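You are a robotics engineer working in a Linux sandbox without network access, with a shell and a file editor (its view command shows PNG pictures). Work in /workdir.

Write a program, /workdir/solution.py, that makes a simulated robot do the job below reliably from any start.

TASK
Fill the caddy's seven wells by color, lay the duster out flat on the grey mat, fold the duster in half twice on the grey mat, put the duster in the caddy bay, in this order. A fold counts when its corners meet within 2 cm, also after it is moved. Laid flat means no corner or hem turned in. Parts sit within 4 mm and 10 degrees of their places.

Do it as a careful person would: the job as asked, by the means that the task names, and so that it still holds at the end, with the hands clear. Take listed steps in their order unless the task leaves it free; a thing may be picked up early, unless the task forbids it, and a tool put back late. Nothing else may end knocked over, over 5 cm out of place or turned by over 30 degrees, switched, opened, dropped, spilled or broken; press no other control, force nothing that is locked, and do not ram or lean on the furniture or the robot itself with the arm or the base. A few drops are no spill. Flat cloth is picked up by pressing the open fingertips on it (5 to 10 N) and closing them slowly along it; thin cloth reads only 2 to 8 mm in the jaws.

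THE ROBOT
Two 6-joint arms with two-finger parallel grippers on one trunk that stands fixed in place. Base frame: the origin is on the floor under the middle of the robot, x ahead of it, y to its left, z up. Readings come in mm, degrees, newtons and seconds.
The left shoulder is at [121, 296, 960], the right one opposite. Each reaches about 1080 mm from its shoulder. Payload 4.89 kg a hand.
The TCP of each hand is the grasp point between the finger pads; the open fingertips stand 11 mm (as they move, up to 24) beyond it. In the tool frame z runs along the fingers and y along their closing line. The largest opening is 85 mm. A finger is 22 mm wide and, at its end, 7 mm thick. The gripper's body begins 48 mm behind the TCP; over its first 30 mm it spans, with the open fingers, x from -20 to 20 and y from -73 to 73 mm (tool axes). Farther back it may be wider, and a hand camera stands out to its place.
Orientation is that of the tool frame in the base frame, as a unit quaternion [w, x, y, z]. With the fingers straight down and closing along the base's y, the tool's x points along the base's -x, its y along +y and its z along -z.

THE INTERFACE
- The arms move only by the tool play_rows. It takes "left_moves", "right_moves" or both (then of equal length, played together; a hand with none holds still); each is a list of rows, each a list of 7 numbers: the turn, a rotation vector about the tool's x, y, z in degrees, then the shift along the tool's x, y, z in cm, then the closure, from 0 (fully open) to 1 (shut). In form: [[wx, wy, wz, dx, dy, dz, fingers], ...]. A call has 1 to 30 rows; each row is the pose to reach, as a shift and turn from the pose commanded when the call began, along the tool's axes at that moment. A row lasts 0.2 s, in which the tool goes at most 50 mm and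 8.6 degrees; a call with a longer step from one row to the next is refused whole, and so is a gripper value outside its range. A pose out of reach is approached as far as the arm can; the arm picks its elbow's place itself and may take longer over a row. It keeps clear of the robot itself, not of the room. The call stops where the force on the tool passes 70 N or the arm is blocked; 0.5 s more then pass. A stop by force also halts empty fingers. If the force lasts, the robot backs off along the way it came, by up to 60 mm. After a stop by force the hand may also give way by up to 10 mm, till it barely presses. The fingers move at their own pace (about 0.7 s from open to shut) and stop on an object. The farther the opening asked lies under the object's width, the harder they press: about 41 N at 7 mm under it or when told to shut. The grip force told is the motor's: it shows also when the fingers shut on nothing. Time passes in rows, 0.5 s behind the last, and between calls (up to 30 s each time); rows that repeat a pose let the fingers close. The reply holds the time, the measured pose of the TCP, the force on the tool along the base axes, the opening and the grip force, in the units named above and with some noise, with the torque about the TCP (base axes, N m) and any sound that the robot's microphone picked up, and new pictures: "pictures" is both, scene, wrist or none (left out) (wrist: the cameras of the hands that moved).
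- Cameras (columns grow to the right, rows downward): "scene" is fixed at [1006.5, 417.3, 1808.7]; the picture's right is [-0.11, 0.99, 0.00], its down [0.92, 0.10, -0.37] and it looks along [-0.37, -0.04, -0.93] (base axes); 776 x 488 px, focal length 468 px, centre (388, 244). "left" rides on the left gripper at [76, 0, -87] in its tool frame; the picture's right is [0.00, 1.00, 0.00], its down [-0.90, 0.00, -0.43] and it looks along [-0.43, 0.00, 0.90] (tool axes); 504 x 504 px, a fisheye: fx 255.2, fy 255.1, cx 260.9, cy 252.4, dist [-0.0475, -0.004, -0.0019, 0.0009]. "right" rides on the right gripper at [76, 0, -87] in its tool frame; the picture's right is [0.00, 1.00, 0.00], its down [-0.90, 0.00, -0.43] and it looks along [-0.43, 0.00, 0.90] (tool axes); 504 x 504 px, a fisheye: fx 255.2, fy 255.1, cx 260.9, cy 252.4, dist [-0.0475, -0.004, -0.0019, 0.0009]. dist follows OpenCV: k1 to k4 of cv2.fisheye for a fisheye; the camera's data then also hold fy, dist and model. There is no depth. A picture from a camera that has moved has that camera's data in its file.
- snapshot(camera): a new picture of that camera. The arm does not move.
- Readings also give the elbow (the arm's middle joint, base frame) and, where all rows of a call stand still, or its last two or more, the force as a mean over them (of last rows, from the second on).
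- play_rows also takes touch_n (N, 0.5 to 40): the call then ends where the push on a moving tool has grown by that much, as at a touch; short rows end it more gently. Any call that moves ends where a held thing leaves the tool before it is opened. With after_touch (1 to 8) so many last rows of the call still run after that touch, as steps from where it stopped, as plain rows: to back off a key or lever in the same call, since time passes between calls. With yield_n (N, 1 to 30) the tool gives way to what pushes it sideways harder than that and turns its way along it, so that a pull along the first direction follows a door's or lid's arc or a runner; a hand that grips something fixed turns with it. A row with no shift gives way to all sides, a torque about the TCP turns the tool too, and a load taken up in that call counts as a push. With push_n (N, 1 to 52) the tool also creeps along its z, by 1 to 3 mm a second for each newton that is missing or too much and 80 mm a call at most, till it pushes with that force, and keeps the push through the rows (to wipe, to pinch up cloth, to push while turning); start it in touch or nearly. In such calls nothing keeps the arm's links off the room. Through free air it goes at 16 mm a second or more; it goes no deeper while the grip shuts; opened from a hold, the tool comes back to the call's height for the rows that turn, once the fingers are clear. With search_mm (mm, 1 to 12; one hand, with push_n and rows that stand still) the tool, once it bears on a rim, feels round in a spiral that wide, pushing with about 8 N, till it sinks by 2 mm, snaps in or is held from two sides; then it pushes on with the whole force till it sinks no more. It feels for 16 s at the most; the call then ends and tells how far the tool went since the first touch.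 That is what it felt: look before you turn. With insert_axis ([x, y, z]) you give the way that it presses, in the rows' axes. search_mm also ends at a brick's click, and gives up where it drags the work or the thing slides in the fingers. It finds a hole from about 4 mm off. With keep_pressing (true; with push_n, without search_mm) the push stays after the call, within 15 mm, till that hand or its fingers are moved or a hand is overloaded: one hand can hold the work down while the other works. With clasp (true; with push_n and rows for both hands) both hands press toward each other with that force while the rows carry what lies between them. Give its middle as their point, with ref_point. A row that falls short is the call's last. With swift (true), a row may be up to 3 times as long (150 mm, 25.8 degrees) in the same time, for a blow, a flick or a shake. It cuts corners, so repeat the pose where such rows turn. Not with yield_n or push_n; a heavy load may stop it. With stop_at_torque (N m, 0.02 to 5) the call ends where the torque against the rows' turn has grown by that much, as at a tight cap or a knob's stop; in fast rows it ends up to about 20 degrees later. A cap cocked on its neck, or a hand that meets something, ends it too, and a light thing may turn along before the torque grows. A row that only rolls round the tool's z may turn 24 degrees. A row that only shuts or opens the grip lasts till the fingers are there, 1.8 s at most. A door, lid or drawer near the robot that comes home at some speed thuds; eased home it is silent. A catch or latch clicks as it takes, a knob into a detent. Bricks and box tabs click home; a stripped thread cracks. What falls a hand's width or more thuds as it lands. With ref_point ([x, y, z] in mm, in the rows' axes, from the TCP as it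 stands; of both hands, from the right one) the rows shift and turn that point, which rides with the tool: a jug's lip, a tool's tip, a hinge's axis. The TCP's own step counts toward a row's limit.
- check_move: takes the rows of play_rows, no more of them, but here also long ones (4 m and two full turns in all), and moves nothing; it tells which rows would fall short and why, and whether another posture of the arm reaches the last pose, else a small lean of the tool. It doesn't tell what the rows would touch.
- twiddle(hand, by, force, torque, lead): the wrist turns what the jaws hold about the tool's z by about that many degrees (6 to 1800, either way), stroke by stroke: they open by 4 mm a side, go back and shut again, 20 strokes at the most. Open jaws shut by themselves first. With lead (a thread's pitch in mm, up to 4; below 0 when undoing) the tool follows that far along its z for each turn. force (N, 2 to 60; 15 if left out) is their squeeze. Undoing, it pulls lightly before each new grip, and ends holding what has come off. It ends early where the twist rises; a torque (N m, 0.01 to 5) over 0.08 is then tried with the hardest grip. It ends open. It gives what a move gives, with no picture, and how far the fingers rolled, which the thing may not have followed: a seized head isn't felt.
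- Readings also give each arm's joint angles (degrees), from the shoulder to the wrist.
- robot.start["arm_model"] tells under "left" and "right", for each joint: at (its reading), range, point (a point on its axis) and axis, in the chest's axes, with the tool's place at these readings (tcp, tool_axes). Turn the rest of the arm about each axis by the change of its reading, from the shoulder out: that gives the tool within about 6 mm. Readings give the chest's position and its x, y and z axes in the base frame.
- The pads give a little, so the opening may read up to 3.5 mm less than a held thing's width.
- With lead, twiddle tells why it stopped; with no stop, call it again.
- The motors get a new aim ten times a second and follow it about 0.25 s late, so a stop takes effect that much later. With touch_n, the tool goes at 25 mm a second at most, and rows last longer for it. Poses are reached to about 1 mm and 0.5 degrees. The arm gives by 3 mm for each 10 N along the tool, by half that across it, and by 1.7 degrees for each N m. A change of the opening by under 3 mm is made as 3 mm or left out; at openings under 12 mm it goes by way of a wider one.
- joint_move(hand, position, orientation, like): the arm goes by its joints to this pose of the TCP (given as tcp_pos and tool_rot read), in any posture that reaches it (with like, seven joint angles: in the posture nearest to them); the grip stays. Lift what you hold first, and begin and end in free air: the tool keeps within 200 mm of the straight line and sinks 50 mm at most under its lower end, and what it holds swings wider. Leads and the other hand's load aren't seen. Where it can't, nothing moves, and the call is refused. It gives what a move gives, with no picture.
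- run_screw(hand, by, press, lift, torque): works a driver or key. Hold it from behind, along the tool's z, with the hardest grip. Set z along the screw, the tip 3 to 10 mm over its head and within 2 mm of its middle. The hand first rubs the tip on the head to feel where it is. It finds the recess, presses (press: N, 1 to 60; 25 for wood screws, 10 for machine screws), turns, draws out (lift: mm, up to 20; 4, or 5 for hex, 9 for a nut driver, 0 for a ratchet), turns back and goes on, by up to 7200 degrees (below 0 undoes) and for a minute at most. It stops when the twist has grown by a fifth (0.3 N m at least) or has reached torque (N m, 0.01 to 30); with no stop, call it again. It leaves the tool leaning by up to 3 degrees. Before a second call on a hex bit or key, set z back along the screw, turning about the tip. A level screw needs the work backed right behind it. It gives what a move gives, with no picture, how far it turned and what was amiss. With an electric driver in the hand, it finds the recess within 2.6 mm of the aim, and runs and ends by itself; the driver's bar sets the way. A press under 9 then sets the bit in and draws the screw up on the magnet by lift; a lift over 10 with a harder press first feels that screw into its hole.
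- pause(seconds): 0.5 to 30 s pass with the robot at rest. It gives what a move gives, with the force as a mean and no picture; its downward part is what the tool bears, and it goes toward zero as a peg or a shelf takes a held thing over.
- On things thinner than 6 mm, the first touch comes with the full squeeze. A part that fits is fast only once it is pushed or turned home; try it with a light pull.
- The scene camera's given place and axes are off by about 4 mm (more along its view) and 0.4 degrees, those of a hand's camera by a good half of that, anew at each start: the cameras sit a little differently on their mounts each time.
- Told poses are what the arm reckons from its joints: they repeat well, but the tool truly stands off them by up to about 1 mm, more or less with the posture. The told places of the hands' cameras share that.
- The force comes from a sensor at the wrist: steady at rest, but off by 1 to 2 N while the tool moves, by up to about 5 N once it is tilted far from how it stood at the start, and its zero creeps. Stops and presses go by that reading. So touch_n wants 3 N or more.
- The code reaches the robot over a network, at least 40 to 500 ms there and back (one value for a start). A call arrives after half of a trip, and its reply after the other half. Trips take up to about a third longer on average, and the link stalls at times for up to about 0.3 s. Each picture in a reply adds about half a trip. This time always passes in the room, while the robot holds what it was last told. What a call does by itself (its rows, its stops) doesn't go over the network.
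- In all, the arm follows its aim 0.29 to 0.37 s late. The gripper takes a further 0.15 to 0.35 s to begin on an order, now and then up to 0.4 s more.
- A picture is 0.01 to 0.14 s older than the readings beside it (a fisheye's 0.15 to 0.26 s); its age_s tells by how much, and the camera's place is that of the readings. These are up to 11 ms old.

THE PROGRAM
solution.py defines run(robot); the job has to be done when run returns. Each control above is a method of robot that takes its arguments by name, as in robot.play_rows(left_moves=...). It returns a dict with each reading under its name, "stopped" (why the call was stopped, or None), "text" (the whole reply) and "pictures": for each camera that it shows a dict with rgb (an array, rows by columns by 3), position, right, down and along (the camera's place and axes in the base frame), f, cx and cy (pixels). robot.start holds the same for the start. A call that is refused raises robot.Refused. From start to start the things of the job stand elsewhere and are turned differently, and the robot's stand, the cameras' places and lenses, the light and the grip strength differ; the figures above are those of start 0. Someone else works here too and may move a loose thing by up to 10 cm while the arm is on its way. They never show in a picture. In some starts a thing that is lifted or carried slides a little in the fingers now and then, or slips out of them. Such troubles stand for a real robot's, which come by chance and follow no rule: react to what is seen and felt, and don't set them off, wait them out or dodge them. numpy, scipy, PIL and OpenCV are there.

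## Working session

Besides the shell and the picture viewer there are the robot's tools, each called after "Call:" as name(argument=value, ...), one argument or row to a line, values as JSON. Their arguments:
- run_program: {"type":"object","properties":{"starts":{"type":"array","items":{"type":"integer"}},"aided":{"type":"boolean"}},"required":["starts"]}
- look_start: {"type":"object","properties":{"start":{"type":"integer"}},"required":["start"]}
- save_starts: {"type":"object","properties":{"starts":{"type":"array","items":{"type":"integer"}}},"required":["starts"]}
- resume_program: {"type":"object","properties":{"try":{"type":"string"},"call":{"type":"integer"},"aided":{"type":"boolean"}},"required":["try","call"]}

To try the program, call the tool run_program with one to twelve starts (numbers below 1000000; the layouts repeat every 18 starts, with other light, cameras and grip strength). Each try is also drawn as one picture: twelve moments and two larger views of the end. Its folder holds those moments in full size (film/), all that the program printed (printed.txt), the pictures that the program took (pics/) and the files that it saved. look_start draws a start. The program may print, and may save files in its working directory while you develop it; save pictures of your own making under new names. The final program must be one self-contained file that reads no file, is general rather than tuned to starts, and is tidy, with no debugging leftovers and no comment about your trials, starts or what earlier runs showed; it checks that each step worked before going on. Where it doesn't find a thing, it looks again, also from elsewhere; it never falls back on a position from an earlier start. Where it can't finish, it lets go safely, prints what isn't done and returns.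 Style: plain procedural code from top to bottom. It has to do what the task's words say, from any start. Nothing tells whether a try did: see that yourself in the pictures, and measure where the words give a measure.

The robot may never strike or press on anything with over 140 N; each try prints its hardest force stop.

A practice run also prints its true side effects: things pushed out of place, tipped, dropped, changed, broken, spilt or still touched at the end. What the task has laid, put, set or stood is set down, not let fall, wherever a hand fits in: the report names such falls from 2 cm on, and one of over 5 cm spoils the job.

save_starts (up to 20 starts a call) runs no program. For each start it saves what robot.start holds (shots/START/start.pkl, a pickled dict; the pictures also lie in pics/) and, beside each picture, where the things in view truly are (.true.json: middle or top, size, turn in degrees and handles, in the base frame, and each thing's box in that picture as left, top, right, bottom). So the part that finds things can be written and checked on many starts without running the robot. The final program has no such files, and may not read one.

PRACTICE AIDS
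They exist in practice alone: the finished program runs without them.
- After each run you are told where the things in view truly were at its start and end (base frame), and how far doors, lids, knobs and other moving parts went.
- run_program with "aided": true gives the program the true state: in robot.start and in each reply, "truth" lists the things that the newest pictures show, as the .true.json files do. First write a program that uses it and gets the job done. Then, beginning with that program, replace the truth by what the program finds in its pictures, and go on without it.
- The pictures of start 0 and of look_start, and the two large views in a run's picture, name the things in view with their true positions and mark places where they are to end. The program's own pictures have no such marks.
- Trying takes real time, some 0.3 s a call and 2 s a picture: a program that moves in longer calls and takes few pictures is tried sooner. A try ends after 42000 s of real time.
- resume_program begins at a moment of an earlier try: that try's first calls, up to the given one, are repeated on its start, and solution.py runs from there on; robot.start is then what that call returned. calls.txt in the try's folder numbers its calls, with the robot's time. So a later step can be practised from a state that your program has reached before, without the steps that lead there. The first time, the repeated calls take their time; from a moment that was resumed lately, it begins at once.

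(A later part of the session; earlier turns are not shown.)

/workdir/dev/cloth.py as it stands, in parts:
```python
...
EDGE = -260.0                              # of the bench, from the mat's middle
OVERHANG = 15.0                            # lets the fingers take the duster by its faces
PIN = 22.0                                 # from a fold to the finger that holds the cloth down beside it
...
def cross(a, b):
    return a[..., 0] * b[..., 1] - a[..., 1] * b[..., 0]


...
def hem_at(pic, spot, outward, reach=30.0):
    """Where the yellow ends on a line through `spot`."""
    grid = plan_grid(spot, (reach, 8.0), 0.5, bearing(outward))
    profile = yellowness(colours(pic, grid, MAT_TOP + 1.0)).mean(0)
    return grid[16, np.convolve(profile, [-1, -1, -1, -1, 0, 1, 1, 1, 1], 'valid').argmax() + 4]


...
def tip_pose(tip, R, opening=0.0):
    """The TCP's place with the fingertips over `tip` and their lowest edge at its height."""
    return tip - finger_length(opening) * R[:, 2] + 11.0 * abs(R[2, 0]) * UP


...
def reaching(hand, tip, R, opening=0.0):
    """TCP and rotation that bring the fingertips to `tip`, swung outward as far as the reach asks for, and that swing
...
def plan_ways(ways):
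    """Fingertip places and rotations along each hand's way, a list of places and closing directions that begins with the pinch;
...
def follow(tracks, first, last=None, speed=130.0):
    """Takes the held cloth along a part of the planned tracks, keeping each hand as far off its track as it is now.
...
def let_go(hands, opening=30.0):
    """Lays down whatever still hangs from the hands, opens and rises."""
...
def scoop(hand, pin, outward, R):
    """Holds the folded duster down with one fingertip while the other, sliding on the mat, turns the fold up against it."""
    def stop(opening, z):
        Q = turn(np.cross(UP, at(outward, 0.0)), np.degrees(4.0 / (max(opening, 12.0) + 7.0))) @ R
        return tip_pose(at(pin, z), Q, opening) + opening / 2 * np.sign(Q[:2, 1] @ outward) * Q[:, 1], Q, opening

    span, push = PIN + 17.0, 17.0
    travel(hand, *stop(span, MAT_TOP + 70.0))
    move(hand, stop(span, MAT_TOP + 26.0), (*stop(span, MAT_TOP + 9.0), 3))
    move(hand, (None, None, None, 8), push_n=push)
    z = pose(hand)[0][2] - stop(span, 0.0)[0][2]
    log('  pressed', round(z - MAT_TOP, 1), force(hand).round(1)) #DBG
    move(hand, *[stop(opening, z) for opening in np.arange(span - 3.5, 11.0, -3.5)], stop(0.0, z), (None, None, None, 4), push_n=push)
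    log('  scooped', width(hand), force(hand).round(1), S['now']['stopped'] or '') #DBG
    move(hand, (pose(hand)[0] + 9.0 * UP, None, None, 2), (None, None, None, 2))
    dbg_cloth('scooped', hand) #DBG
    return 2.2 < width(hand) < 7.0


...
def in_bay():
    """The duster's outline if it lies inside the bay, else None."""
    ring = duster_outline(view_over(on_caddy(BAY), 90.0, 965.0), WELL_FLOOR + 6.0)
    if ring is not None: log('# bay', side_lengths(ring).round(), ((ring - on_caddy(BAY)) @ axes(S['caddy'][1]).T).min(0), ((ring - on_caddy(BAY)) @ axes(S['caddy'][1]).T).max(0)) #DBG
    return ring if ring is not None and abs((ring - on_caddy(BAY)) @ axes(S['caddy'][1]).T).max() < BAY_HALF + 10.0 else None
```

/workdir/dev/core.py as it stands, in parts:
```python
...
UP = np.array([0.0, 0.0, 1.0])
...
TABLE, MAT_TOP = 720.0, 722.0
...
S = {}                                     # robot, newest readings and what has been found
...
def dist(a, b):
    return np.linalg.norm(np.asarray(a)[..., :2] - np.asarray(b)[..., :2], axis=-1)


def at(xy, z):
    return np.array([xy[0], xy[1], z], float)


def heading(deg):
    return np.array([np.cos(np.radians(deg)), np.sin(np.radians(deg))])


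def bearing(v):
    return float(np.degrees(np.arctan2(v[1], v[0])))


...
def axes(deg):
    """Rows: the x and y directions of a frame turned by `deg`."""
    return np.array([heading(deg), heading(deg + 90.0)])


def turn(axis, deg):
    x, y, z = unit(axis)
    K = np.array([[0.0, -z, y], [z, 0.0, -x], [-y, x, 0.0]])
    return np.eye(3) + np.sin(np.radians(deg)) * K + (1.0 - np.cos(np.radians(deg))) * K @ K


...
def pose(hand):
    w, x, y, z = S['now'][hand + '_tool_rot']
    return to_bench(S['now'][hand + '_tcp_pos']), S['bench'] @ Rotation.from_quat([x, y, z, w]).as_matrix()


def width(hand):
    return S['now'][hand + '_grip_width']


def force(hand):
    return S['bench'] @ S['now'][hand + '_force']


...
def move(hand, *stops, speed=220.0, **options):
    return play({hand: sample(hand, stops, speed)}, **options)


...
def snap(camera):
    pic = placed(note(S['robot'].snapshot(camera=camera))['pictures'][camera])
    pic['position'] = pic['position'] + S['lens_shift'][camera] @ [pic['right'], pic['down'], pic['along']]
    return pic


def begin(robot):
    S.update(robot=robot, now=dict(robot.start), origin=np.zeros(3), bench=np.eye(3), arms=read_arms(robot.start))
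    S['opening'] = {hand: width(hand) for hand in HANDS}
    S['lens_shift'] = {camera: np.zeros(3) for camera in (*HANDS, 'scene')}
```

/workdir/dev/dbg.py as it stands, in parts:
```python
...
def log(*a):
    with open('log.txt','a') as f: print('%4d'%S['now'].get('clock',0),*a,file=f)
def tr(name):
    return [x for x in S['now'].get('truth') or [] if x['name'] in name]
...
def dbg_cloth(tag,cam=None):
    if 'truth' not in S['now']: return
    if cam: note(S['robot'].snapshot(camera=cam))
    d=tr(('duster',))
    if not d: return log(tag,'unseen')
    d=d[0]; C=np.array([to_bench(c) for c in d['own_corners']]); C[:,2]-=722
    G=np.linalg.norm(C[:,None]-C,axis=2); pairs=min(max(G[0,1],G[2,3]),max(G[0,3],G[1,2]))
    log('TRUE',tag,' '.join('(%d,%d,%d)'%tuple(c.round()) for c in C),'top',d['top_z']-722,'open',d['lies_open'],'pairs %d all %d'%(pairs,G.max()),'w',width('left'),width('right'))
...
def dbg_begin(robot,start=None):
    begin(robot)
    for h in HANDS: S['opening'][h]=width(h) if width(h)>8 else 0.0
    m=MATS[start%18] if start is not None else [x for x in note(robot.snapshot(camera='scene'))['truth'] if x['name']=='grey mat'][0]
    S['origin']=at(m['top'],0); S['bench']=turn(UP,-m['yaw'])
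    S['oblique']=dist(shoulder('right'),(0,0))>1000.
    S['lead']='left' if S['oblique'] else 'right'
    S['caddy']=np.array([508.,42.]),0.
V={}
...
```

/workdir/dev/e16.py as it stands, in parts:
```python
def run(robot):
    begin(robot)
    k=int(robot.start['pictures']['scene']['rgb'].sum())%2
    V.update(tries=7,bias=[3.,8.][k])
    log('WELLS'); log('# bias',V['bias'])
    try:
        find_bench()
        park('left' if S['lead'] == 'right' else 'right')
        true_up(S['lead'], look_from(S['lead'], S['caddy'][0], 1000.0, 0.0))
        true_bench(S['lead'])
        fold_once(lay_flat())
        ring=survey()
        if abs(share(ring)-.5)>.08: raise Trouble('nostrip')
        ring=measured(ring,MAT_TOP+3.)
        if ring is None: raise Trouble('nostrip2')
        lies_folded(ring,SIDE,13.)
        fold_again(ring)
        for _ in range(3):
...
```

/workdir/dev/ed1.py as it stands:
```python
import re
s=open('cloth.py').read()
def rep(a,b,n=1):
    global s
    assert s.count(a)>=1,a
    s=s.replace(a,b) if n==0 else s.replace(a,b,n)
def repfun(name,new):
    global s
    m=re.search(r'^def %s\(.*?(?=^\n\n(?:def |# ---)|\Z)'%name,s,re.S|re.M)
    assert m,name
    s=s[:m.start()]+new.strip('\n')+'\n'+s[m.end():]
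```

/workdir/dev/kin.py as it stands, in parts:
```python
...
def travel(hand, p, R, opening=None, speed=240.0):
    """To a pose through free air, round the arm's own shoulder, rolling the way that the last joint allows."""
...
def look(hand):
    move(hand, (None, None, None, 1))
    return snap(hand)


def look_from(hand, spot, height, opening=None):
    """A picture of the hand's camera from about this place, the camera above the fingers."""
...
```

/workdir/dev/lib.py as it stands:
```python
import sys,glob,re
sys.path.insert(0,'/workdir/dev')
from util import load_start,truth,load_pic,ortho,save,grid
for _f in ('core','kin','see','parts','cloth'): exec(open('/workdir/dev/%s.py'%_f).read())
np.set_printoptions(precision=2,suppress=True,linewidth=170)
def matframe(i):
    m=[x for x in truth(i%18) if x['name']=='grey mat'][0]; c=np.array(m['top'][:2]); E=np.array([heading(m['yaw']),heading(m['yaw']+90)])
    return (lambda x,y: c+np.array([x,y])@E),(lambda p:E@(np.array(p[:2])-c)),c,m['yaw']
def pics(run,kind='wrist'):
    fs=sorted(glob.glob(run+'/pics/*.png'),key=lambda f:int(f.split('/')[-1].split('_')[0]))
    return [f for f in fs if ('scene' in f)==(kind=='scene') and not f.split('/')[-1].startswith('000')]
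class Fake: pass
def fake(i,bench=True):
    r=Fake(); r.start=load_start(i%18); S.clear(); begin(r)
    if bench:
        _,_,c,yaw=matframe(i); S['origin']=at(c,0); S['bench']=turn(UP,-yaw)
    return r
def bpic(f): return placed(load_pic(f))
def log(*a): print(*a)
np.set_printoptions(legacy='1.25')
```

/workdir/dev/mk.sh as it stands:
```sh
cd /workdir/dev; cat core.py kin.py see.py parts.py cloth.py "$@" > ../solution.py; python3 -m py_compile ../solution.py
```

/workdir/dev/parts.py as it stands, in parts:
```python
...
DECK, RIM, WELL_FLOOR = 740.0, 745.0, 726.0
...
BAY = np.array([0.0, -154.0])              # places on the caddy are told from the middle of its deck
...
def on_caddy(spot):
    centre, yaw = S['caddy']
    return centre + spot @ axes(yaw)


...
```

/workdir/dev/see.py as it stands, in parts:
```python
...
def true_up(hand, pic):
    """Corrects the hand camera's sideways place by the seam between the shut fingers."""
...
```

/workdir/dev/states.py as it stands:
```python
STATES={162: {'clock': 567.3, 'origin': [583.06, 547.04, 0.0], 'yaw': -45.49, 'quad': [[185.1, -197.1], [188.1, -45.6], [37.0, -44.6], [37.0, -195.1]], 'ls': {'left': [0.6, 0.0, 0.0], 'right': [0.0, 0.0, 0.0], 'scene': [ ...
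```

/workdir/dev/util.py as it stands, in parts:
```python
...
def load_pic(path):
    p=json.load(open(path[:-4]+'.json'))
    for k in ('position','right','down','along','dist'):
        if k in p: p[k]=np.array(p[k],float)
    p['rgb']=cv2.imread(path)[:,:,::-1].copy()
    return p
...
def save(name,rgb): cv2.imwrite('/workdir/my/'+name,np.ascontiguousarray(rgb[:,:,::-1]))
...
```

View /workdir/my/a.png

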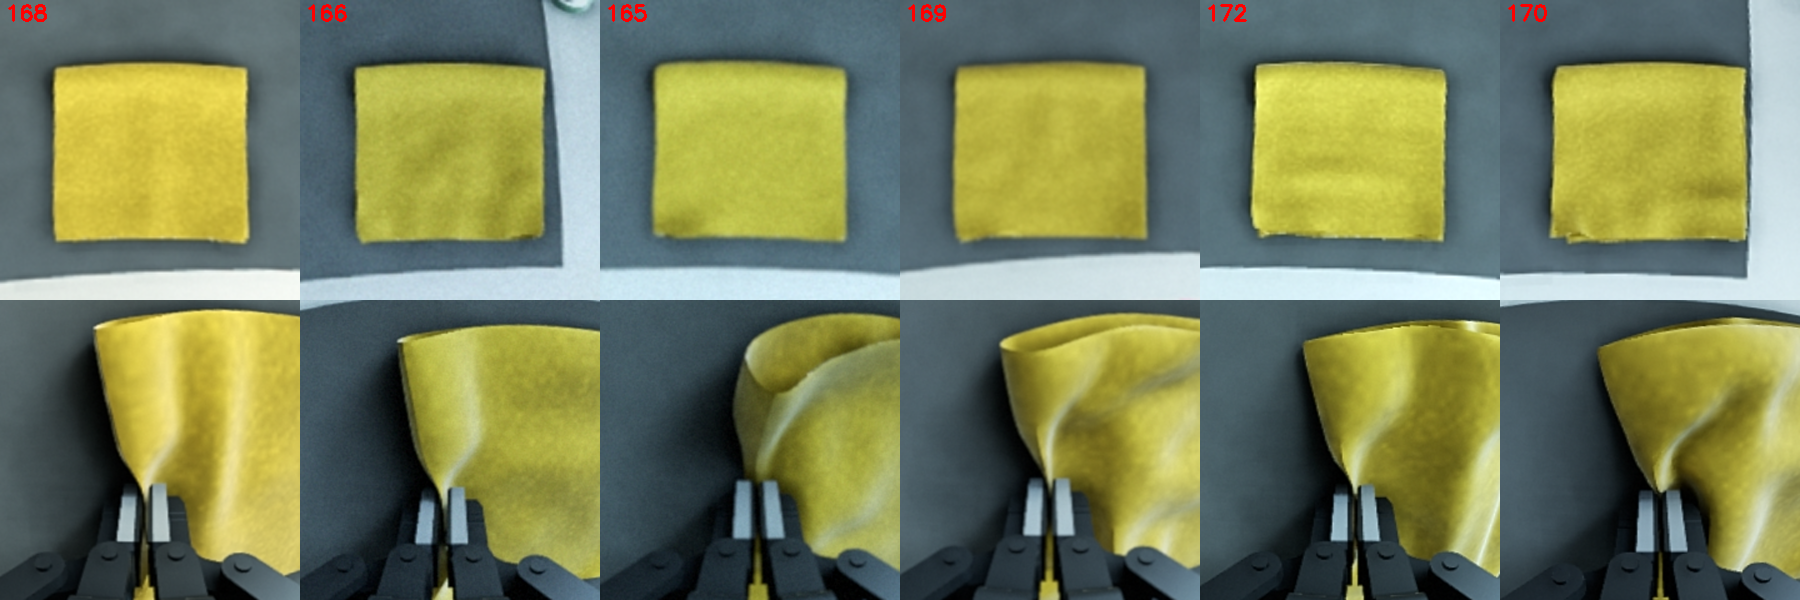

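```bash
cd /workdir/dev; cat > e19.py <<'EOF'

def scoop2(hand, pin, outward, R, path, push=17.0, pics=()):
    def stop(opening, drop, back, z):
        Q = turn(np.cross(UP, at(outward, 0.0)), np.degrees(drop / (max(opening, 12.0) + 7.0))) @ R
        return tip_pose(at(pin - back * outward, z), Q, opening) + opening / 2 * np.sign(Q[:2, 1] @ outward) * Q[:, 1], Q, opening
    travel(hand, *stop(*path[0], MAT_TOP + 70.0))
    move(hand, stop(*path[0], MAT_TOP + 26.0), (*stop(*path[0], MAT_TOP + 9.0), 3))
    move(hand, (None, None, None, 8), push_n=push)
    z = pose(hand)[0][2] - stop(*path[0], 0.0)[0][2]
    log('  pressed', round(z - MAT_TOP, 1), force(hand).round(1))
    if pics: snap(hand)
    cuts=[1,*pics,len(path)]
    for a,b in zip(cuts,cuts[1:]):
        move(hand, *[stop(*p, z) for p in path[a:b]], (None, None, None, 4 if b==len(path) else 2), push_n=push)
        if b<len(path): snap(hand); log('   at',width(hand),force(hand).round(1))
    w=width(hand)
    move(hand, (pose(hand)[0] + 9.0 * UP, None, None, 2), (None, None, None, 2))
    log('  scooped', w, width(hand))
    dbg_cloth('scooped', hand)
    return width(hand)

def mkpath(P,drops=lambda o:4.0,backs=lambda o:0.0):
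    os=list(np.arange(P+17.0,11.0,-3.5))+[0.0]
    return [(o,drops(o),backs(o)) for o in os]

def run(robot):
    V.update(@V@)
    begin(robot)
    s,st=min(STATES.items(),key=lambda kv:abs(kv[1]['clock']-robot.start['clock'])+.01*dist(kv[1]['origin'],robot.start['right_tcp_pos'])*(kv[0]!=V.get('s')))
    dbg_begin(robot,s); hand=S['lead']
    S.update(origin=np.array(st['origin']),bench=turn(UP,-st['yaw']),lens_shift={k:np.array(v) for k,v in st['ls'].items()})
    log('##',s,V)
    quad=np.array(st['quad']); m=(quad+np.roll(quad,-1,0))/2; k=m[:,1].argmin(); loose,fold=m[k],m[k-2]
    closing=bearing(fold-loose); outward=heading(closing)
    for P,kind in V['tries']:
        pin=fold-P*outward+V.get('side',0.)*heading(closing-90)
        lift=(0.0, 0.0), (-5.0, 45.0), (20.0, 120.0), (50.0, 165.0)
        lay=(-300.0, 160.0), (-170.0, 96.0), (-10.0, 96.0), (46.0, 50.0), (58.0, 22.0), (56.0, 12.0)
        way=[(at(pin - back * outward, MAT_TOP + z), closing) for back, z in lift]
        way+=[(at(on_caddy(BAY) + step * heading(0.), WELL_FLOOR + z), 0.) for step, z in lay]
        tracks=plan_ways({hand: way})
        path={'base':mkpath(P),
              'lift':mkpath(P,lambda o:np.interp(o,[12,P-14,P-7,P-1],[2,-4,-4,4])),
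              'flat':mkpath(P,lambda o:2.5),
              'steep':mkpath(P,lambda o:np.interp(o,[12,P],[8,4.5]))}[kind]
        w=scoop2(hand,pin,outward,reaching(hand,*tracks[hand][0])[1],path,V.get('push',17.),V.get('pics',()))
        if V.get('low') and w<V['low']:
            pivot=loose+115.*heading(closing-90)
            way=[(at(pin,MAT_TOP),closing),(at(pin+12*outward,MAT_TOP+25),closing)]
            way+=[(at(pivot+(pin+15*outward-pivot)@axes(-a),MAT_TOP+z),closing-a-e) for a,z,e in((15,35,8),(30,40,8),(45,45,8),(60,50,8),(75,60,8),(88,66,6))]
            way+=[(at(on_caddy(BAY) + [step,dy], WELL_FLOOR + z), c) for step,dy,z,c in((-70,8,64,-6),(0,-4,60,-3),(50,-3,42,0),(66,0,22,0),(66,0,12,0))]
            tracks=plan_ways({hand: way})
            follow(tracks,1,8,speed=80.); dbg_cloth('turned','scene')
            follow(tracks,8,speed=80.); let_go([hand],20.); in_bay(); dbg_cloth('stowed'); break
        if V.get('min',2.2)<w<7:
            follow(tracks, 1, 4, speed=100.0); dbg_cloth('hanging', hand)
            follow(tracks, 4, speed=100.0); let_go([hand],24.); in_bay(); dbg_cloth('stowed')
            break
        let_go([hand],P+10.); dbg_cloth('released',hand)
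EOF
cat > mv.sh <<'EOF'
# mv.sh exp.py 'k=v,...' : build with variant
cd /workdir/dev; sed "s/@V@/$2/" $1 > e.py; sh mk.sh bench.py dbg.py states.py e.py
EOF
cat > rr.sh <<'EOF'
cd /workdir/runs; for r in "$@"; do grep -h "  scooped\|TRUE\|SHORT\|LOST\|##" ${r}_*/log.txt | cut -c6-135 | sed 's/TRUE //; s/ top.*all/ a/; s/ w [0-9. ]*$//' ; done
EOF
sh mv.sh e19.py 'tries=[(14,"base")],low=2.3'
```

```text
(no output)
```

Call:
resume_program(
  try="145_start165",
  call=96,
  aided=true,
)

```text
start 165: the program ran to its end; ended at 325 s after 15 calls; force stops 0; side effects: none; picture: runs/146_start165/film.png
truly, at the start (base frame, mm): paint pot middle [931.0, -249.0, 746.0], turned -151.0 degrees; paint pot middle [926.0, -325.0, 746.0], turned 73.0 degrees; paint pot middle [1018.0, -252.0, 746.0], turned 13.0 degrees; wax stick middle [869.0, -263.0, 745.0], turned -116.0 degrees; wax stick middle [827.0, -264.0, 745.0], turned -18.0 degrees; wax stick middle [1026.0, -364.0, 745.0], turned 45.0 degrees; wax stick middle [830.0, -346.0, 745.0], turned -105.0 degrees; duster middle [654.0, -272.0, 735.0], its own corners [[638.0, -208.0, 721.0], [557.0, -256.0, 721.0], [773.0, -309.0, 721.0], [727.0, -180.0, 722.0]], 32% lying open; grey mat top [798.0, 25.0, 722.0], turned -90.0 degrees; caddy bay top [686.0, -483.0, 726.0], turned -90.0 degrees; touch-up caddy middle [748.0, -483.0, 738.0], turned -90.0 degrees
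truly, at the end (base frame, mm): paint pot middle [931.0, -249.0, 746.0], turned -151.0 degrees; paint pot middle [926.0, -325.0, 746.0], turned 73.0 degrees; paint pot middle [1018.0, -252.0, 746.0], turned 13.0 degrees; wax stick middle [869.0, -263.0, 745.0], turned -116.0 degrees; wax stick middle [827.0, -264.0, 745.0], turned -18.0 degrees; wax stick middle [1026.0, -364.0, 745.0], turned 45.0 degrees; wax stick middle [830.0, -346.0, 745.0], turned -105.0 degrees; duster middle [675.0, -30.0, 725.0], its own corners [[605.0, 39.0, 724.0], [604.0, 33.0, 731.0], [609.0, 42.0, 734.0], [606.0, 38.0, 723.0]], 26% lying open; grey mat top [798.0, 25.0, 722.0], turned -90.0 degrees; caddy bay top [686.0, -483.0, 726.0], turned -90.0 degrees; touch-up caddy middle [748.0, -483.0, 738.0], turned -90.0 degrees
```

Call:
resume_program(
  try="145_start169",
  call=94,
  aided=true,
)

```text
start 169: the program ran to its end; ended at 307 s after 15 calls; force stops 0; side effects: none; picture: runs/147_start169/film.png
truly, at the start (base frame, mm): paint pot middle [1065.0, -389.0, 746.0], turned -119.0 degrees; paint pot middle [873.0, -339.0, 746.0], turned -111.0 degrees; paint pot middle [923.0, -250.0, 746.0], turned -110.0 degrees; wax stick middle [970.0, -359.0, 745.0], turned -23.0 degrees; wax stick middle [861.0, -268.0, 745.0], turned -41.0 degrees; wax stick middle [998.0, -273.0, 745.0], turned -60.0 degrees; wax stick middle [943.0, -404.0, 745.0], turned -59.0 degrees; duster middle [674.0, -317.0, 735.0], its own corners [[637.0, -254.0, 721.0], [563.0, -313.0, 721.0], [805.0, -355.0, 721.0], [771.0, -225.0, 726.0]], 34% lying open; grey mat top [798.0, -25.0, 722.0], turned -90.0 degrees; caddy bay top [686.0, -533.0, 726.0], turned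 -90.0 degrees; touch-up caddy middle [748.0, -533.0, 738.0], turned -90.0 degrees; work shorts middle [768.0, 330.0, 746.0], its own corners (two of the hem, then the upper outer ends) [[845.0, 302.0, 721.0], [668.0, 294.0, 721.0], [779.0, 334.0, 741.0], [789.0, 305.0, 748.0]], the middle of its top edge [840.0, 289.0, 744.0], 21% lying open
truly, at the end (base frame, mm): paint pot middle [1065.0, -389.0, 746.0], turned -119.0 degrees; paint pot middle [873.0, -339.0, 746.0], turned -111.0 degrees; paint pot middle [923.0, -250.0, 746.0], turned -110.0 degrees; wax stick middle [970.0, -359.0, 745.0], turned -23.0 degrees; wax stick middle [861.0, -268.0, 745.0], turned -41.0 degrees; wax stick middle [998.0, -273.0, 745.0], turned -60.0 degrees; wax stick middle [943.0, -404.0, 745.0], turned -59.0 degrees; duster middle [668.0, -62.0, 725.0], its own corners [[601.0, 14.0, 723.0], [602.0, 8.0, 725.0], [598.0, 10.0, 726.0], [608.0, 13.0, 725.0]], 26% lying open; grey mat top [798.0, -25.0, 722.0], turned -90.0 degrees; caddy bay top [686.0, -533.0, 726.0], turned -90.0 degrees; touch-up caddy middle [748.0, -533.0, 738.0], turned -90.0 degrees
```

Call:
resume_program(
  try="145_start171",
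  call=123,
  aided=true,
)

```text
start 171: the program ran to its end; ended at 376 s after 15 calls; force stops 0; side effects: none; picture: runs/148_start171/film.png
truly, at the start (base frame, mm): paint pot middle [837.0, -380.0, 746.0], turned 84.0 degrees; paint pot middle [1025.0, -562.0, 746.0], turned 155.0 degrees; paint pot middle [904.0, -407.0, 746.0], turned 91.0 degrees; wax stick middle [984.0, -450.0, 745.0], turned -4.0 degrees; wax stick middle [886.0, -360.0, 745.0], turned -100.0 degrees; wax stick middle [1026.0, -389.0, 745.0], turned -118.0 degrees; wax stick middle [878.0, -458.0, 745.0], turned -95.0 degrees; duster middle [693.0, -421.0, 735.0], its own corners [[646.0, -349.0, 721.0], [598.0, -427.0, 720.0], [822.0, -448.0, 721.0], [801.0, -345.0, 722.0]], 34% lying open; grey mat top [798.0, -125.0, 722.0], turned -90.0 degrees; caddy bay top [686.0, -633.0, 726.0], turned -90.0 degrees
truly, at the end (base frame, mm): paint pot middle [837.0, -381.0, 746.0], turned 85.0 degrees; paint pot middle [1025.0, -562.0, 746.0], turned 155.0 degrees; paint pot middle [904.0, -407.0, 746.0], turned 91.0 degrees; wax stick middle [984.0, -450.0, 745.0], turned -4.0 degrees; wax stick middle [886.0, -360.0, 745.0], turned -100.0 degrees; wax stick middle [1026.0, -389.0, 745.0], turned -118.0 degrees; wax stick middle [878.0, -458.0, 745.0], turned -95.0 degrees; duster middle [674.0, -175.0, 725.0], its own corners [[613.0, -99.0, 730.0], [614.0, -115.0, 732.0], [600.0, -110.0, 726.0], [604.0, -108.0, 723.0]], 27% lying open; grey mat top [798.0, -125.0, 722.0], turned -90.0 degrees; caddy bay top [686.0, -633.0, 726.0], turned -90.0 degrees; touch-up caddy middle [748.0, -633.0, 738.0], turned -90.0 degrees
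```

```bash
cd /workdir/dev; sh rr.sh 146 147 148
```

```text
## 165 {'tries': [(14, 'base')], 'low': 2.3}
  scooped 0.0 0.0
scooped (-12,-194,2) (-6,-195,9) (-15,-190,12) (-11,-193,1) a 12
turned (-12,-194,2) (-6,-195,9) (-15,-190,12) (-11,-193,1) a 12
stowed (-12,-194,2) (-6,-195,9) (-15,-190,12) (-11,-193,1) a 12
## 169 {'tries': [(14, 'base')], 'low': 2.3}
  scooped 0.0 0.0
scooped (-39,-197,1) (-33,-196,3) (-35,-200,4) (-38,-190,3) a 10
turned (-39,-197,1) (-33,-196,3) (-35,-200,4) (-38,-190,3) a 10
stowed (-39,-197,1) (-33,-196,3) (-35,-200,4) (-38,-190,3) a 10
## 171 {'tries': [(14, 'base')], 'low': 2.3}
  scooped 0.0 0.0
scooped (-28,-184,8) (-11,-183,10) (-16,-197,3) (-18,-193,1) a 18
SHORT stopped in row 3 (right hand): the held thing left the tool; the comma []
LOST [15.9, 0.0]
turned (-27,-184,8) (-11,-183,10) (-16,-197,4) (-18,-193,1) a 17
stowed (-27,-184,8) (-11,-183,10) (-16,-197,4) (-18,-193,1) a 17
```

```bash
cd /workdir/dev; sh mv.sh e19.py 'tries=[(28,"base"),(28,"base")],pics=(5,7,9)'
```

```text
(no output)
```

Call:
resume_program(
  try="145_start165",
  call=96,
  aided=true,
)

```text
start 165: the program ran to its end; ended at 335 s after 23 calls; force stops 0; side effects: none; picture: runs/149_start165/film.png
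truly, at the start (base frame, mm): paint pot middle [931.0, -249.0, 746.0], turned -151.0 degrees; paint pot middle [926.0, -325.0, 746.0], turned 73.0 degrees; paint pot middle [1018.0, -252.0, 746.0], turned 13.0 degrees; wax stick middle [869.0, -263.0, 745.0], turned -116.0 degrees; wax stick middle [827.0, -264.0, 745.0], turned -18.0 degrees; wax stick middle [1026.0, -364.0, 745.0], turned 45.0 degrees; wax stick middle [830.0, -346.0, 745.0], turned -105.0 degrees; duster middle [654.0, -272.0, 735.0], its own corners [[638.0, -208.0, 721.0], [557.0, -256.0, 721.0], [773.0, -309.0, 721.0], [727.0, -180.0, 722.0]], 32% lying open; grey mat top [798.0, 25.0, 722.0], turned -90.0 degrees; caddy bay top [686.0, -483.0, 726.0], turned -90.0 degrees; touch-up caddy middle [748.0, -483.0, 738.0], turned -90.0 degrees
truly, at the end (base frame, mm): paint pot middle [931.0, -249.0, 746.0], turned -151.0 degrees; paint pot middle [926.0, -325.0, 746.0], turned 73.0 degrees; paint pot middle [1018.0, -252.0, 746.0], turned 13.0 degrees; wax stick middle [869.0, -263.0, 745.0], turned -116.0 degrees; wax stick middle [827.0, -264.0, 745.0], turned -18.0 degrees; wax stick middle [1026.0, -364.0, 745.0], turned 45.0 degrees; wax stick middle [830.0, -346.0, 745.0], turned -105.0 degrees; duster middle [685.0, -478.0, 729.0], its own corners [[753.0, -395.0, 731.0], [751.0, -422.0, 736.0], [756.0, -423.0, 738.0], [752.0, -398.0, 728.0]], 28% lying open; grey mat top [798.0, 25.0, 722.0], turned -90.0 degrees; caddy bay top [686.0, -483.0, 726.0], turned -90.0 degrees; touch-up caddy middle [748.0, -483.0, 738.0], turned -90.0 degrees
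```

Call:
resume_program(
  try="145_start169",
  call=94,
  aided=true,
)

```text
start 169: the program ran to its end; ended at 312 s after 23 calls; force stops 0; side effects: none; picture: runs/150_start169/film.png
truly, at the start (base frame, mm): paint pot middle [1065.0, -389.0, 746.0], turned -119.0 degrees; paint pot middle [873.0, -339.0, 746.0], turned -111.0 degrees; paint pot middle [923.0, -250.0, 746.0], turned -110.0 degrees; wax stick middle [970.0, -359.0, 745.0], turned -23.0 degrees; wax stick middle [861.0, -268.0, 745.0], turned -41.0 degrees; wax stick middle [998.0, -273.0, 745.0], turned -60.0 degrees; wax stick middle [943.0, -404.0, 745.0], turned -59.0 degrees; duster middle [674.0, -317.0, 735.0], its own corners [[637.0, -254.0, 721.0], [563.0, -313.0, 721.0], [805.0, -355.0, 721.0], [771.0, -225.0, 726.0]], 34% lying open; grey mat top [798.0, -25.0, 722.0], turned -90.0 degrees; caddy bay top [686.0, -533.0, 726.0], turned -90.0 degrees; touch-up caddy middle [748.0, -533.0, 738.0], turned -90.0 degrees; work shorts middle [768.0, 330.0, 746.0], its own corners (two of the hem, then the upper outer ends) [[845.0, 302.0, 721.0], [668.0, 294.0, 721.0], [779.0, 334.0, 741.0], [789.0, 305.0, 748.0]], the middle of its top edge [840.0, 289.0, 744.0], 21% lying open
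truly, at the end (base frame, mm): paint pot middle [1065.0, -389.0, 746.0], turned -119.0 degrees; paint pot middle [873.0, -339.0, 746.0], turned -111.0 degrees; paint pot middle [923.0, -250.0, 746.0], turned -110.0 degrees; wax stick middle [970.0, -359.0, 745.0], turned -23.0 degrees; wax stick middle [861.0, -268.0, 745.0], turned -41.0 degrees; wax stick middle [998.0, -273.0, 745.0], turned -60.0 degrees; wax stick middle [943.0, -404.0, 745.0], turned -59.0 degrees; duster middle [687.0, -530.0, 729.0], its own corners [[761.0, -454.0, 727.0], [754.0, -455.0, 738.0], [758.0, -472.0, 729.0], [756.0, -474.0, 730.0]], 28% lying open; grey mat top [798.0, -25.0, 722.0], turned -90.0 degrees; caddy bay top [686.0, -533.0, 726.0], turned -90.0 degrees; touch-up caddy middle [748.0, -533.0, 738.0], turned -90.0 degrees
```

Call:
resume_program(
  try="145_start171",
  call=123,
  aided=true,
)

```text
start 171: the program ran to its end; ended at 386 s after 23 calls; force stops 0; side effects: none; picture: runs/151_start171/film.png
truly, at the start (base frame, mm): paint pot middle [837.0, -380.0, 746.0], turned 84.0 degrees; paint pot middle [1025.0, -562.0, 746.0], turned 155.0 degrees; paint pot middle [904.0, -407.0, 746.0], turned 91.0 degrees; wax stick middle [984.0, -450.0, 745.0], turned -4.0 degrees; wax stick middle [886.0, -360.0, 745.0], turned -100.0 degrees; wax stick middle [1026.0, -389.0, 745.0], turned -118.0 degrees; wax stick middle [878.0, -458.0, 745.0], turned -95.0 degrees; duster middle [693.0, -421.0, 735.0], its own corners [[646.0, -349.0, 721.0], [598.0, -427.0, 720.0], [822.0, -448.0, 721.0], [801.0, -345.0, 722.0]], 34% lying open; grey mat top [798.0, -125.0, 722.0], turned -90.0 degrees; caddy bay top [686.0, -633.0, 726.0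], turned -90.0 degrees
truly, at the end (base frame, mm): paint pot middle [837.0, -381.0, 746.0], turned 85.0 degrees; paint pot middle [1025.0, -562.0, 746.0], turned 155.0 degrees; paint pot middle [904.0, -407.0, 746.0], turned 91.0 degrees; wax stick middle [984.0, -450.0, 745.0], turned -4.0 degrees; wax stick middle [886.0, -360.0, 745.0], turned -100.0 degrees; wax stick middle [1026.0, -389.0, 745.0], turned -118.0 degrees; wax stick middle [878.0, -458.0, 745.0], turned -95.0 degrees; duster middle [680.0, -642.0, 729.0], its own corners [[747.0, -582.0, 733.0], [723.0, -577.0, 738.0], [752.0, -564.0, 732.0], [743.0, -563.0, 727.0]], 26% lying open; grey mat top [798.0, -125.0, 722.0], turned -90.0 degrees; caddy bay top [686.0, -633.0, 726.0], turned -90.0 degrees; touch-up caddy middle [748.0, -633.0, 738.0], turned -90.0 degrees
```

```bash
cd /workdir/dev; sh rr.sh 149 150 151; cat > t32.py <<'EOF'
from lib import *
from PIL import Image
rows=[]
for run in sys.argv[1:]:
    d=glob.glob('/workdir/runs/%s_start*'%run)[0]
    low=[f for f in pics(d) if load_pic(f)['position'][2]<856 and load_pic(f)['along'][2]<-.85][:6]
    ims=[cv2.resize(np.array(Image.open(f).convert('RGB'))[140:350,150:370],(264,252),interpolation=cv2.INTER_CUBIC) for f in low]
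    rows.append(np.hstack(ims+[np.zeros_like(ims[0])]*(6-len(ims))))
Image.fromarray(np.vstack(rows)).save('/workdir/my/a.png')
EOF
python3 t32.py 149 150 151
```

```text
## 165 {'tries': [(28, 'base'), (28, 'base')], 'pics': (5, 7, 9)}
  scooped 3.6 3.2
scooped (-13,-197,4) (-6,-193,9) (-15,-186,13) (-12,-195,2) a 14
hanging (4,-117,13) (4,-133,40) (-9,-135,46) (12,-102,15) a 49
stowed (422,-44,9) (449,-46,14) (450,-41,16) (425,-45,6) a 29
## 169 {'tries': [(28, 'base'), (28, 'base')], 'pics': (5, 7, 9)}
  scooped 4.9 3.5
scooped (-41,-202,1) (-35,-204,2) (-36,-205,3) (-38,-197,3) a 8
hanging (-24,-115,18) (-21,-139,18) (-18,-131,36) (-24,-150,42) a 42
stowed (429,-38,5) (430,-45,16) (447,-41,7) (449,-43,8) a 20
## 171 {'tries': [(28, 'base'), (28, 'base')], 'pics': (5, 7, 9)}
  scooped 3.0 3.0
scooped (-13,-180,8) (3,-178,10) (-16,-198,5) (-18,-193,1) a 28
hanging (0,-131,44) (23,-142,43) (-4,-120,25) (34,-92,23) a 55
stowed (457,-52,11) (451,-76,16) (439,-47,10) (437,-56,5) a 32
```

View /workdir/my/a.png

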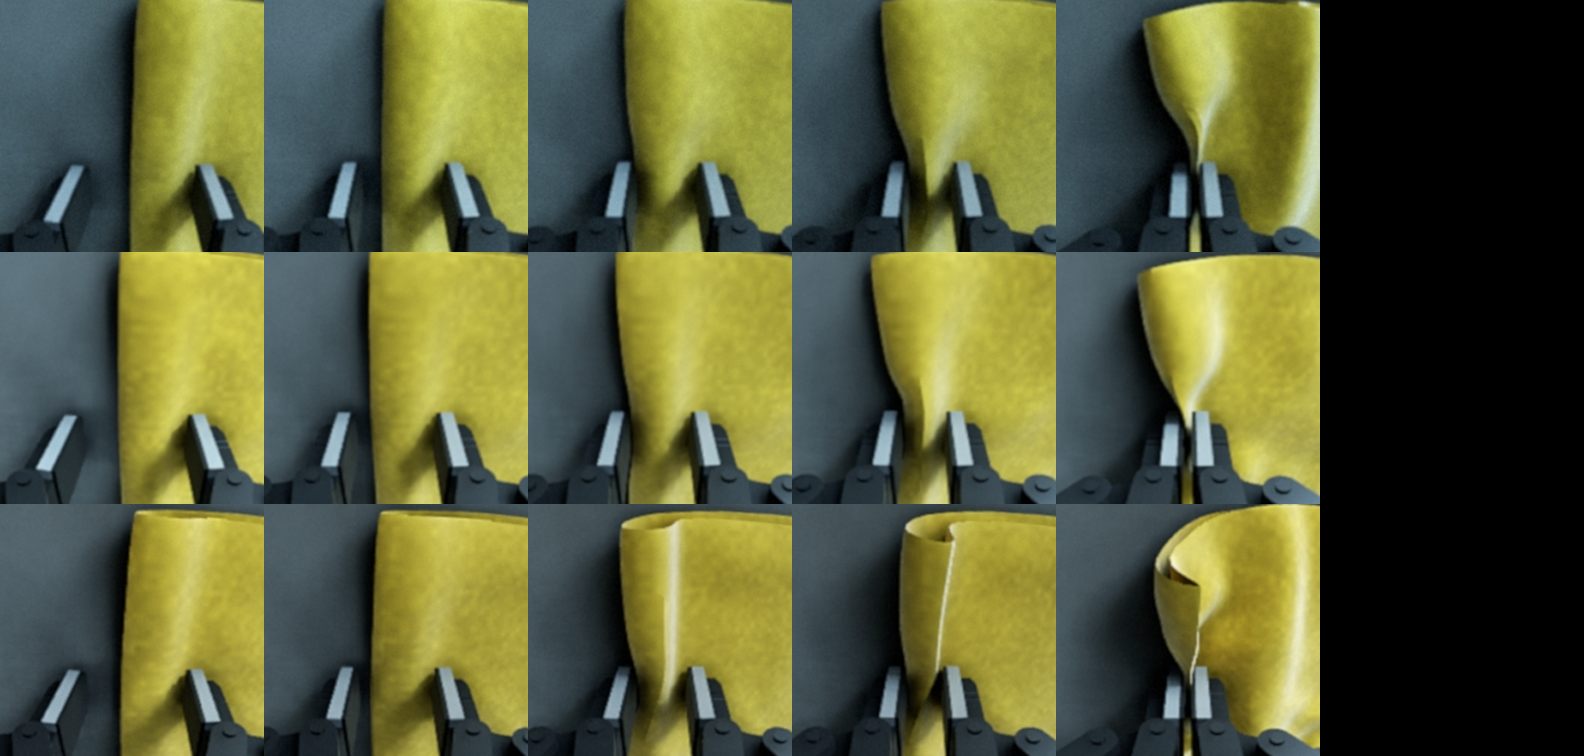

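```bash
cd /workdir/dev; cat > t26.py <<'EOF'
# fold-2 decomposition
import sys,glob,re,numpy as np
np.set_printoptions(precision=0,suppress=True,legacy='1.25')
def C(l): return np.array([[int(v) for v in m] for m in re.findall(r'\((-?\d+),(-?\d+),(-?\d+)\)',l)],float)
for run in sys.argv[1:]:
  for f in sorted(glob.glob('/workdir/runs/%s_start*/log.txt'%run)):
    s=re.search(r'start(\d+)',f)[1]; out=''; top=None; bias=''
    for l in open(f):
        if '# bias' in l: bias=l.split()[-1]
        if '# over' in l: out+='\n%s b%s over %s'%(s,bias,l.split('over')[1].strip()); top=None; n=0
        if 'TRUE gripped' in l and '(' in l: c=C(l); out+=' far %d'%np.sort(c[:,1])[2:].mean()
        if 'trailing' in l: tr=np.array(eval(l.split('trailing')[1]))
        if 'TRUE back' in l and '(' in l:
            c=C(l); top=np.argsort(-c[:,2])[:2]; bot=np.argsort(-c[:,2])[2:]; out+=' est %+d'%(tr[0,1]-c[bot,1].mean())
        if 'TRUE survey' in l and top is not None and n==0:
            n=1; c=C(l); d=c[top].mean(0)-c[bot].mean(0)
            out+=' | t0 %+.0f lat %+.0f pairs %s %s a%s'%(-d[1],d[0],abs(c[top[0]]-c[top[1]])[:2],abs(c[bot[0]]-c[bot[1]])[:2],l.split('all ')[1].split()[0])
        if '# fold seen' in l: out+=' seen'+l.split('seen')[1].strip()
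        if '  scooped' in l and top is not None: out+=' | s'+l.split()[2]
        if 'TRUE stowed' in l and top is not None and '(' in l:
            c=C(l); d=c[top].mean(0)-c[bot].mean(0); out+=' t %+.0f lat %+.0f a%s'%(-d[0],-d[1],l.split('all ')[1].split()[0])
    print(out,end='')
print()
EOF
python3 t26.py 137 145
```

```text
150 b8.0 over [19. 20.] far 6 est -2 | t0 +14 lat +2 pairs [6. 4.] [5. 2.] a18 | s3.6 t +6 lat +0 a7
151 b8.0 over [25. 20.] far 8 est -3 | t0 +5 lat -6 pairs [3. 1.] [8. 9.] a12 | s2.7 t -14 lat -12 a45
152 b8.0 over [20. 16.] far 15 est -40 | t0 +1 lat -5 pairs [  6. 294.] [  8. 292.] a294
153 b8.0 over [ 6. 10.] far 12 est +14 | t0 -44 lat +43 pairs [138. 110.] [68. 49.] a176 | s10.8 t -46 lat -50 a202
155 b8.0 over [20. 17.] far 8 est +2 | t0 +6 lat +8 pairs [2. 5.] [1. 0.] a19 | s8.3 t +0 lat -20 a120
156 b8.0 over [16. 21.] far 11 est +2 | t0 +6 lat -0 pairs [3. 0.] [0. 1.] a7 | s6.5 t -0 lat -3 a10
157 b8.0 over [19. 19.] far 11 est -4 | t0 +14 lat +4 pairs [2. 2.] [2. 3.] a19 | s3.1 t +1 lat -0 a9
158 b8.0 over [20. 16.] far 11 est -2 | t0 +10 lat -4 pairs [1. 0.] [4. 5.] a14 | s10.1 t +6 lat -36 a139
160 b8.0 over [14. 19.] far 3 est -3 | t0 +14 lat -2 pairs [6. 0.] [15. 11.] a23 | s10.9 t +12 lat -32 a146
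162 b8.0 over [22. 18.] far 12 est -4 | t0 -2 lat +3 pairs [11. 11.] [7. 8.] a15 | s3.3 t -8 lat -2 a16
163 b8.0 over [17. 20.] far 13 est -3 | t0 +6 lat -0 pairs [2. 2.] [1. 1.] a8 | s3.6 t +5 lat -2 a9
164 b3.0 over [20. 21.] far 13 est -7 | t0 +0 lat -2 pairs [2. 1.] [11.  6.] a12 | s4.0 t +4 lat +10 a19
165 b3.0 over [18. 17.] far 10 est -3 | t0 +0 lat +2 pairs [8. 2.] [1. 1.] a10 | s3.2 | s2.0 | s1.6
166 b8.0 over [23. 21.] far 7 est +0 | t0 +9 lat +0 pairs [3. 4.] [4. 2.] a12 | s3.5 t +2 lat -1 a7
167 b3.0 over [19. 15.] far 13 est -5 | t0 +1 lat -8 pairs [1. 3.] [7. 9.] a12 | s6.3 | s1.7 | s1.7
168 b3.0 over [15. 20.] far 13 est -2 | t0 -0 lat -2 pairs [4. 0.] [6. 2.] a8 | s2.7 t +5 lat +4 a10
169 b3.0 over [16. 17.] far 14 est -6 | t0 +1 lat -0 pairs [3. 6.] [6. 2.] a6 | s3.5 | s2.1 | s2.1
170 b8.0 over [15. 17.] far 14 est -7 | t0 -0 lat -6 pairs [6. 1.] [7. 9.] a15 | s7.2 | s1.4 | s1.4
171 b3.0 over [15. 14.] far 13 est -6 | t0 -8 lat -1 pairs [12. 10.] [2. 4.] a16 | s6.3 | s2.2 | s1.9
172 b3.0 over [19. 18.] far 16 est +3 | t0 -5 lat -2 pairs [4. 3.] [3. 3.] a10 | s2.1 | s2.1 | s2.1
173 b3.0 over [ 9. 12.] far 25 est +14 | t0 -66 lat +28 pairs [129. 102.] [53. 19.] a164 | s7.3
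```

```bash
cd /workdir/dev; cat > /tmp/ed.py <<'EOF'
exec(open('ed1.py').read())
rep("OVERHANG = 15.0","OVERHANG = 17.0")
rep("""    travel(hand, *stop(span, MAT_TOP + 70.0))
""","""    travel(hand, *stop(span, MAT_TOP + 70.0))
    off = (hem_at(look(hand), pin + PIN * outward, outward) - pin) @ outward - PIN
    log('# fold seen', round(off, 1)) #DBG
    if abs(off) > 10.0:
        return False
    pin = pin + off * outward
""")
open('cloth.py','w').write(s)
s=open('e16.py').read()
rep("V.update(tries=7,bias=[3.,8.][k])","V.update(tries=7,bias=11.5); globals()['PIN']=[25.,28.][k]")
rep("log('# bias',V['bias'])","log('# bias',PIN)")
rep("        true_up(S['lead'], look_from(S['lead'], S['caddy'][0], 1000.0, 0.0))\n","""        other='left' if S['lead'] == 'right' else 'right'
        move(other,(None,None,0.0,5)); true_up(other,look(other))
        true_up(S['lead'], look_from(S['lead'], S['caddy'][0], 1000.0, 0.0))
""")
open('e16.py','w').write(s)
EOF
python3 /tmp/ed.py; sh mk.sh bench.py dbg.py e16.py
```

```text
(no output)
```

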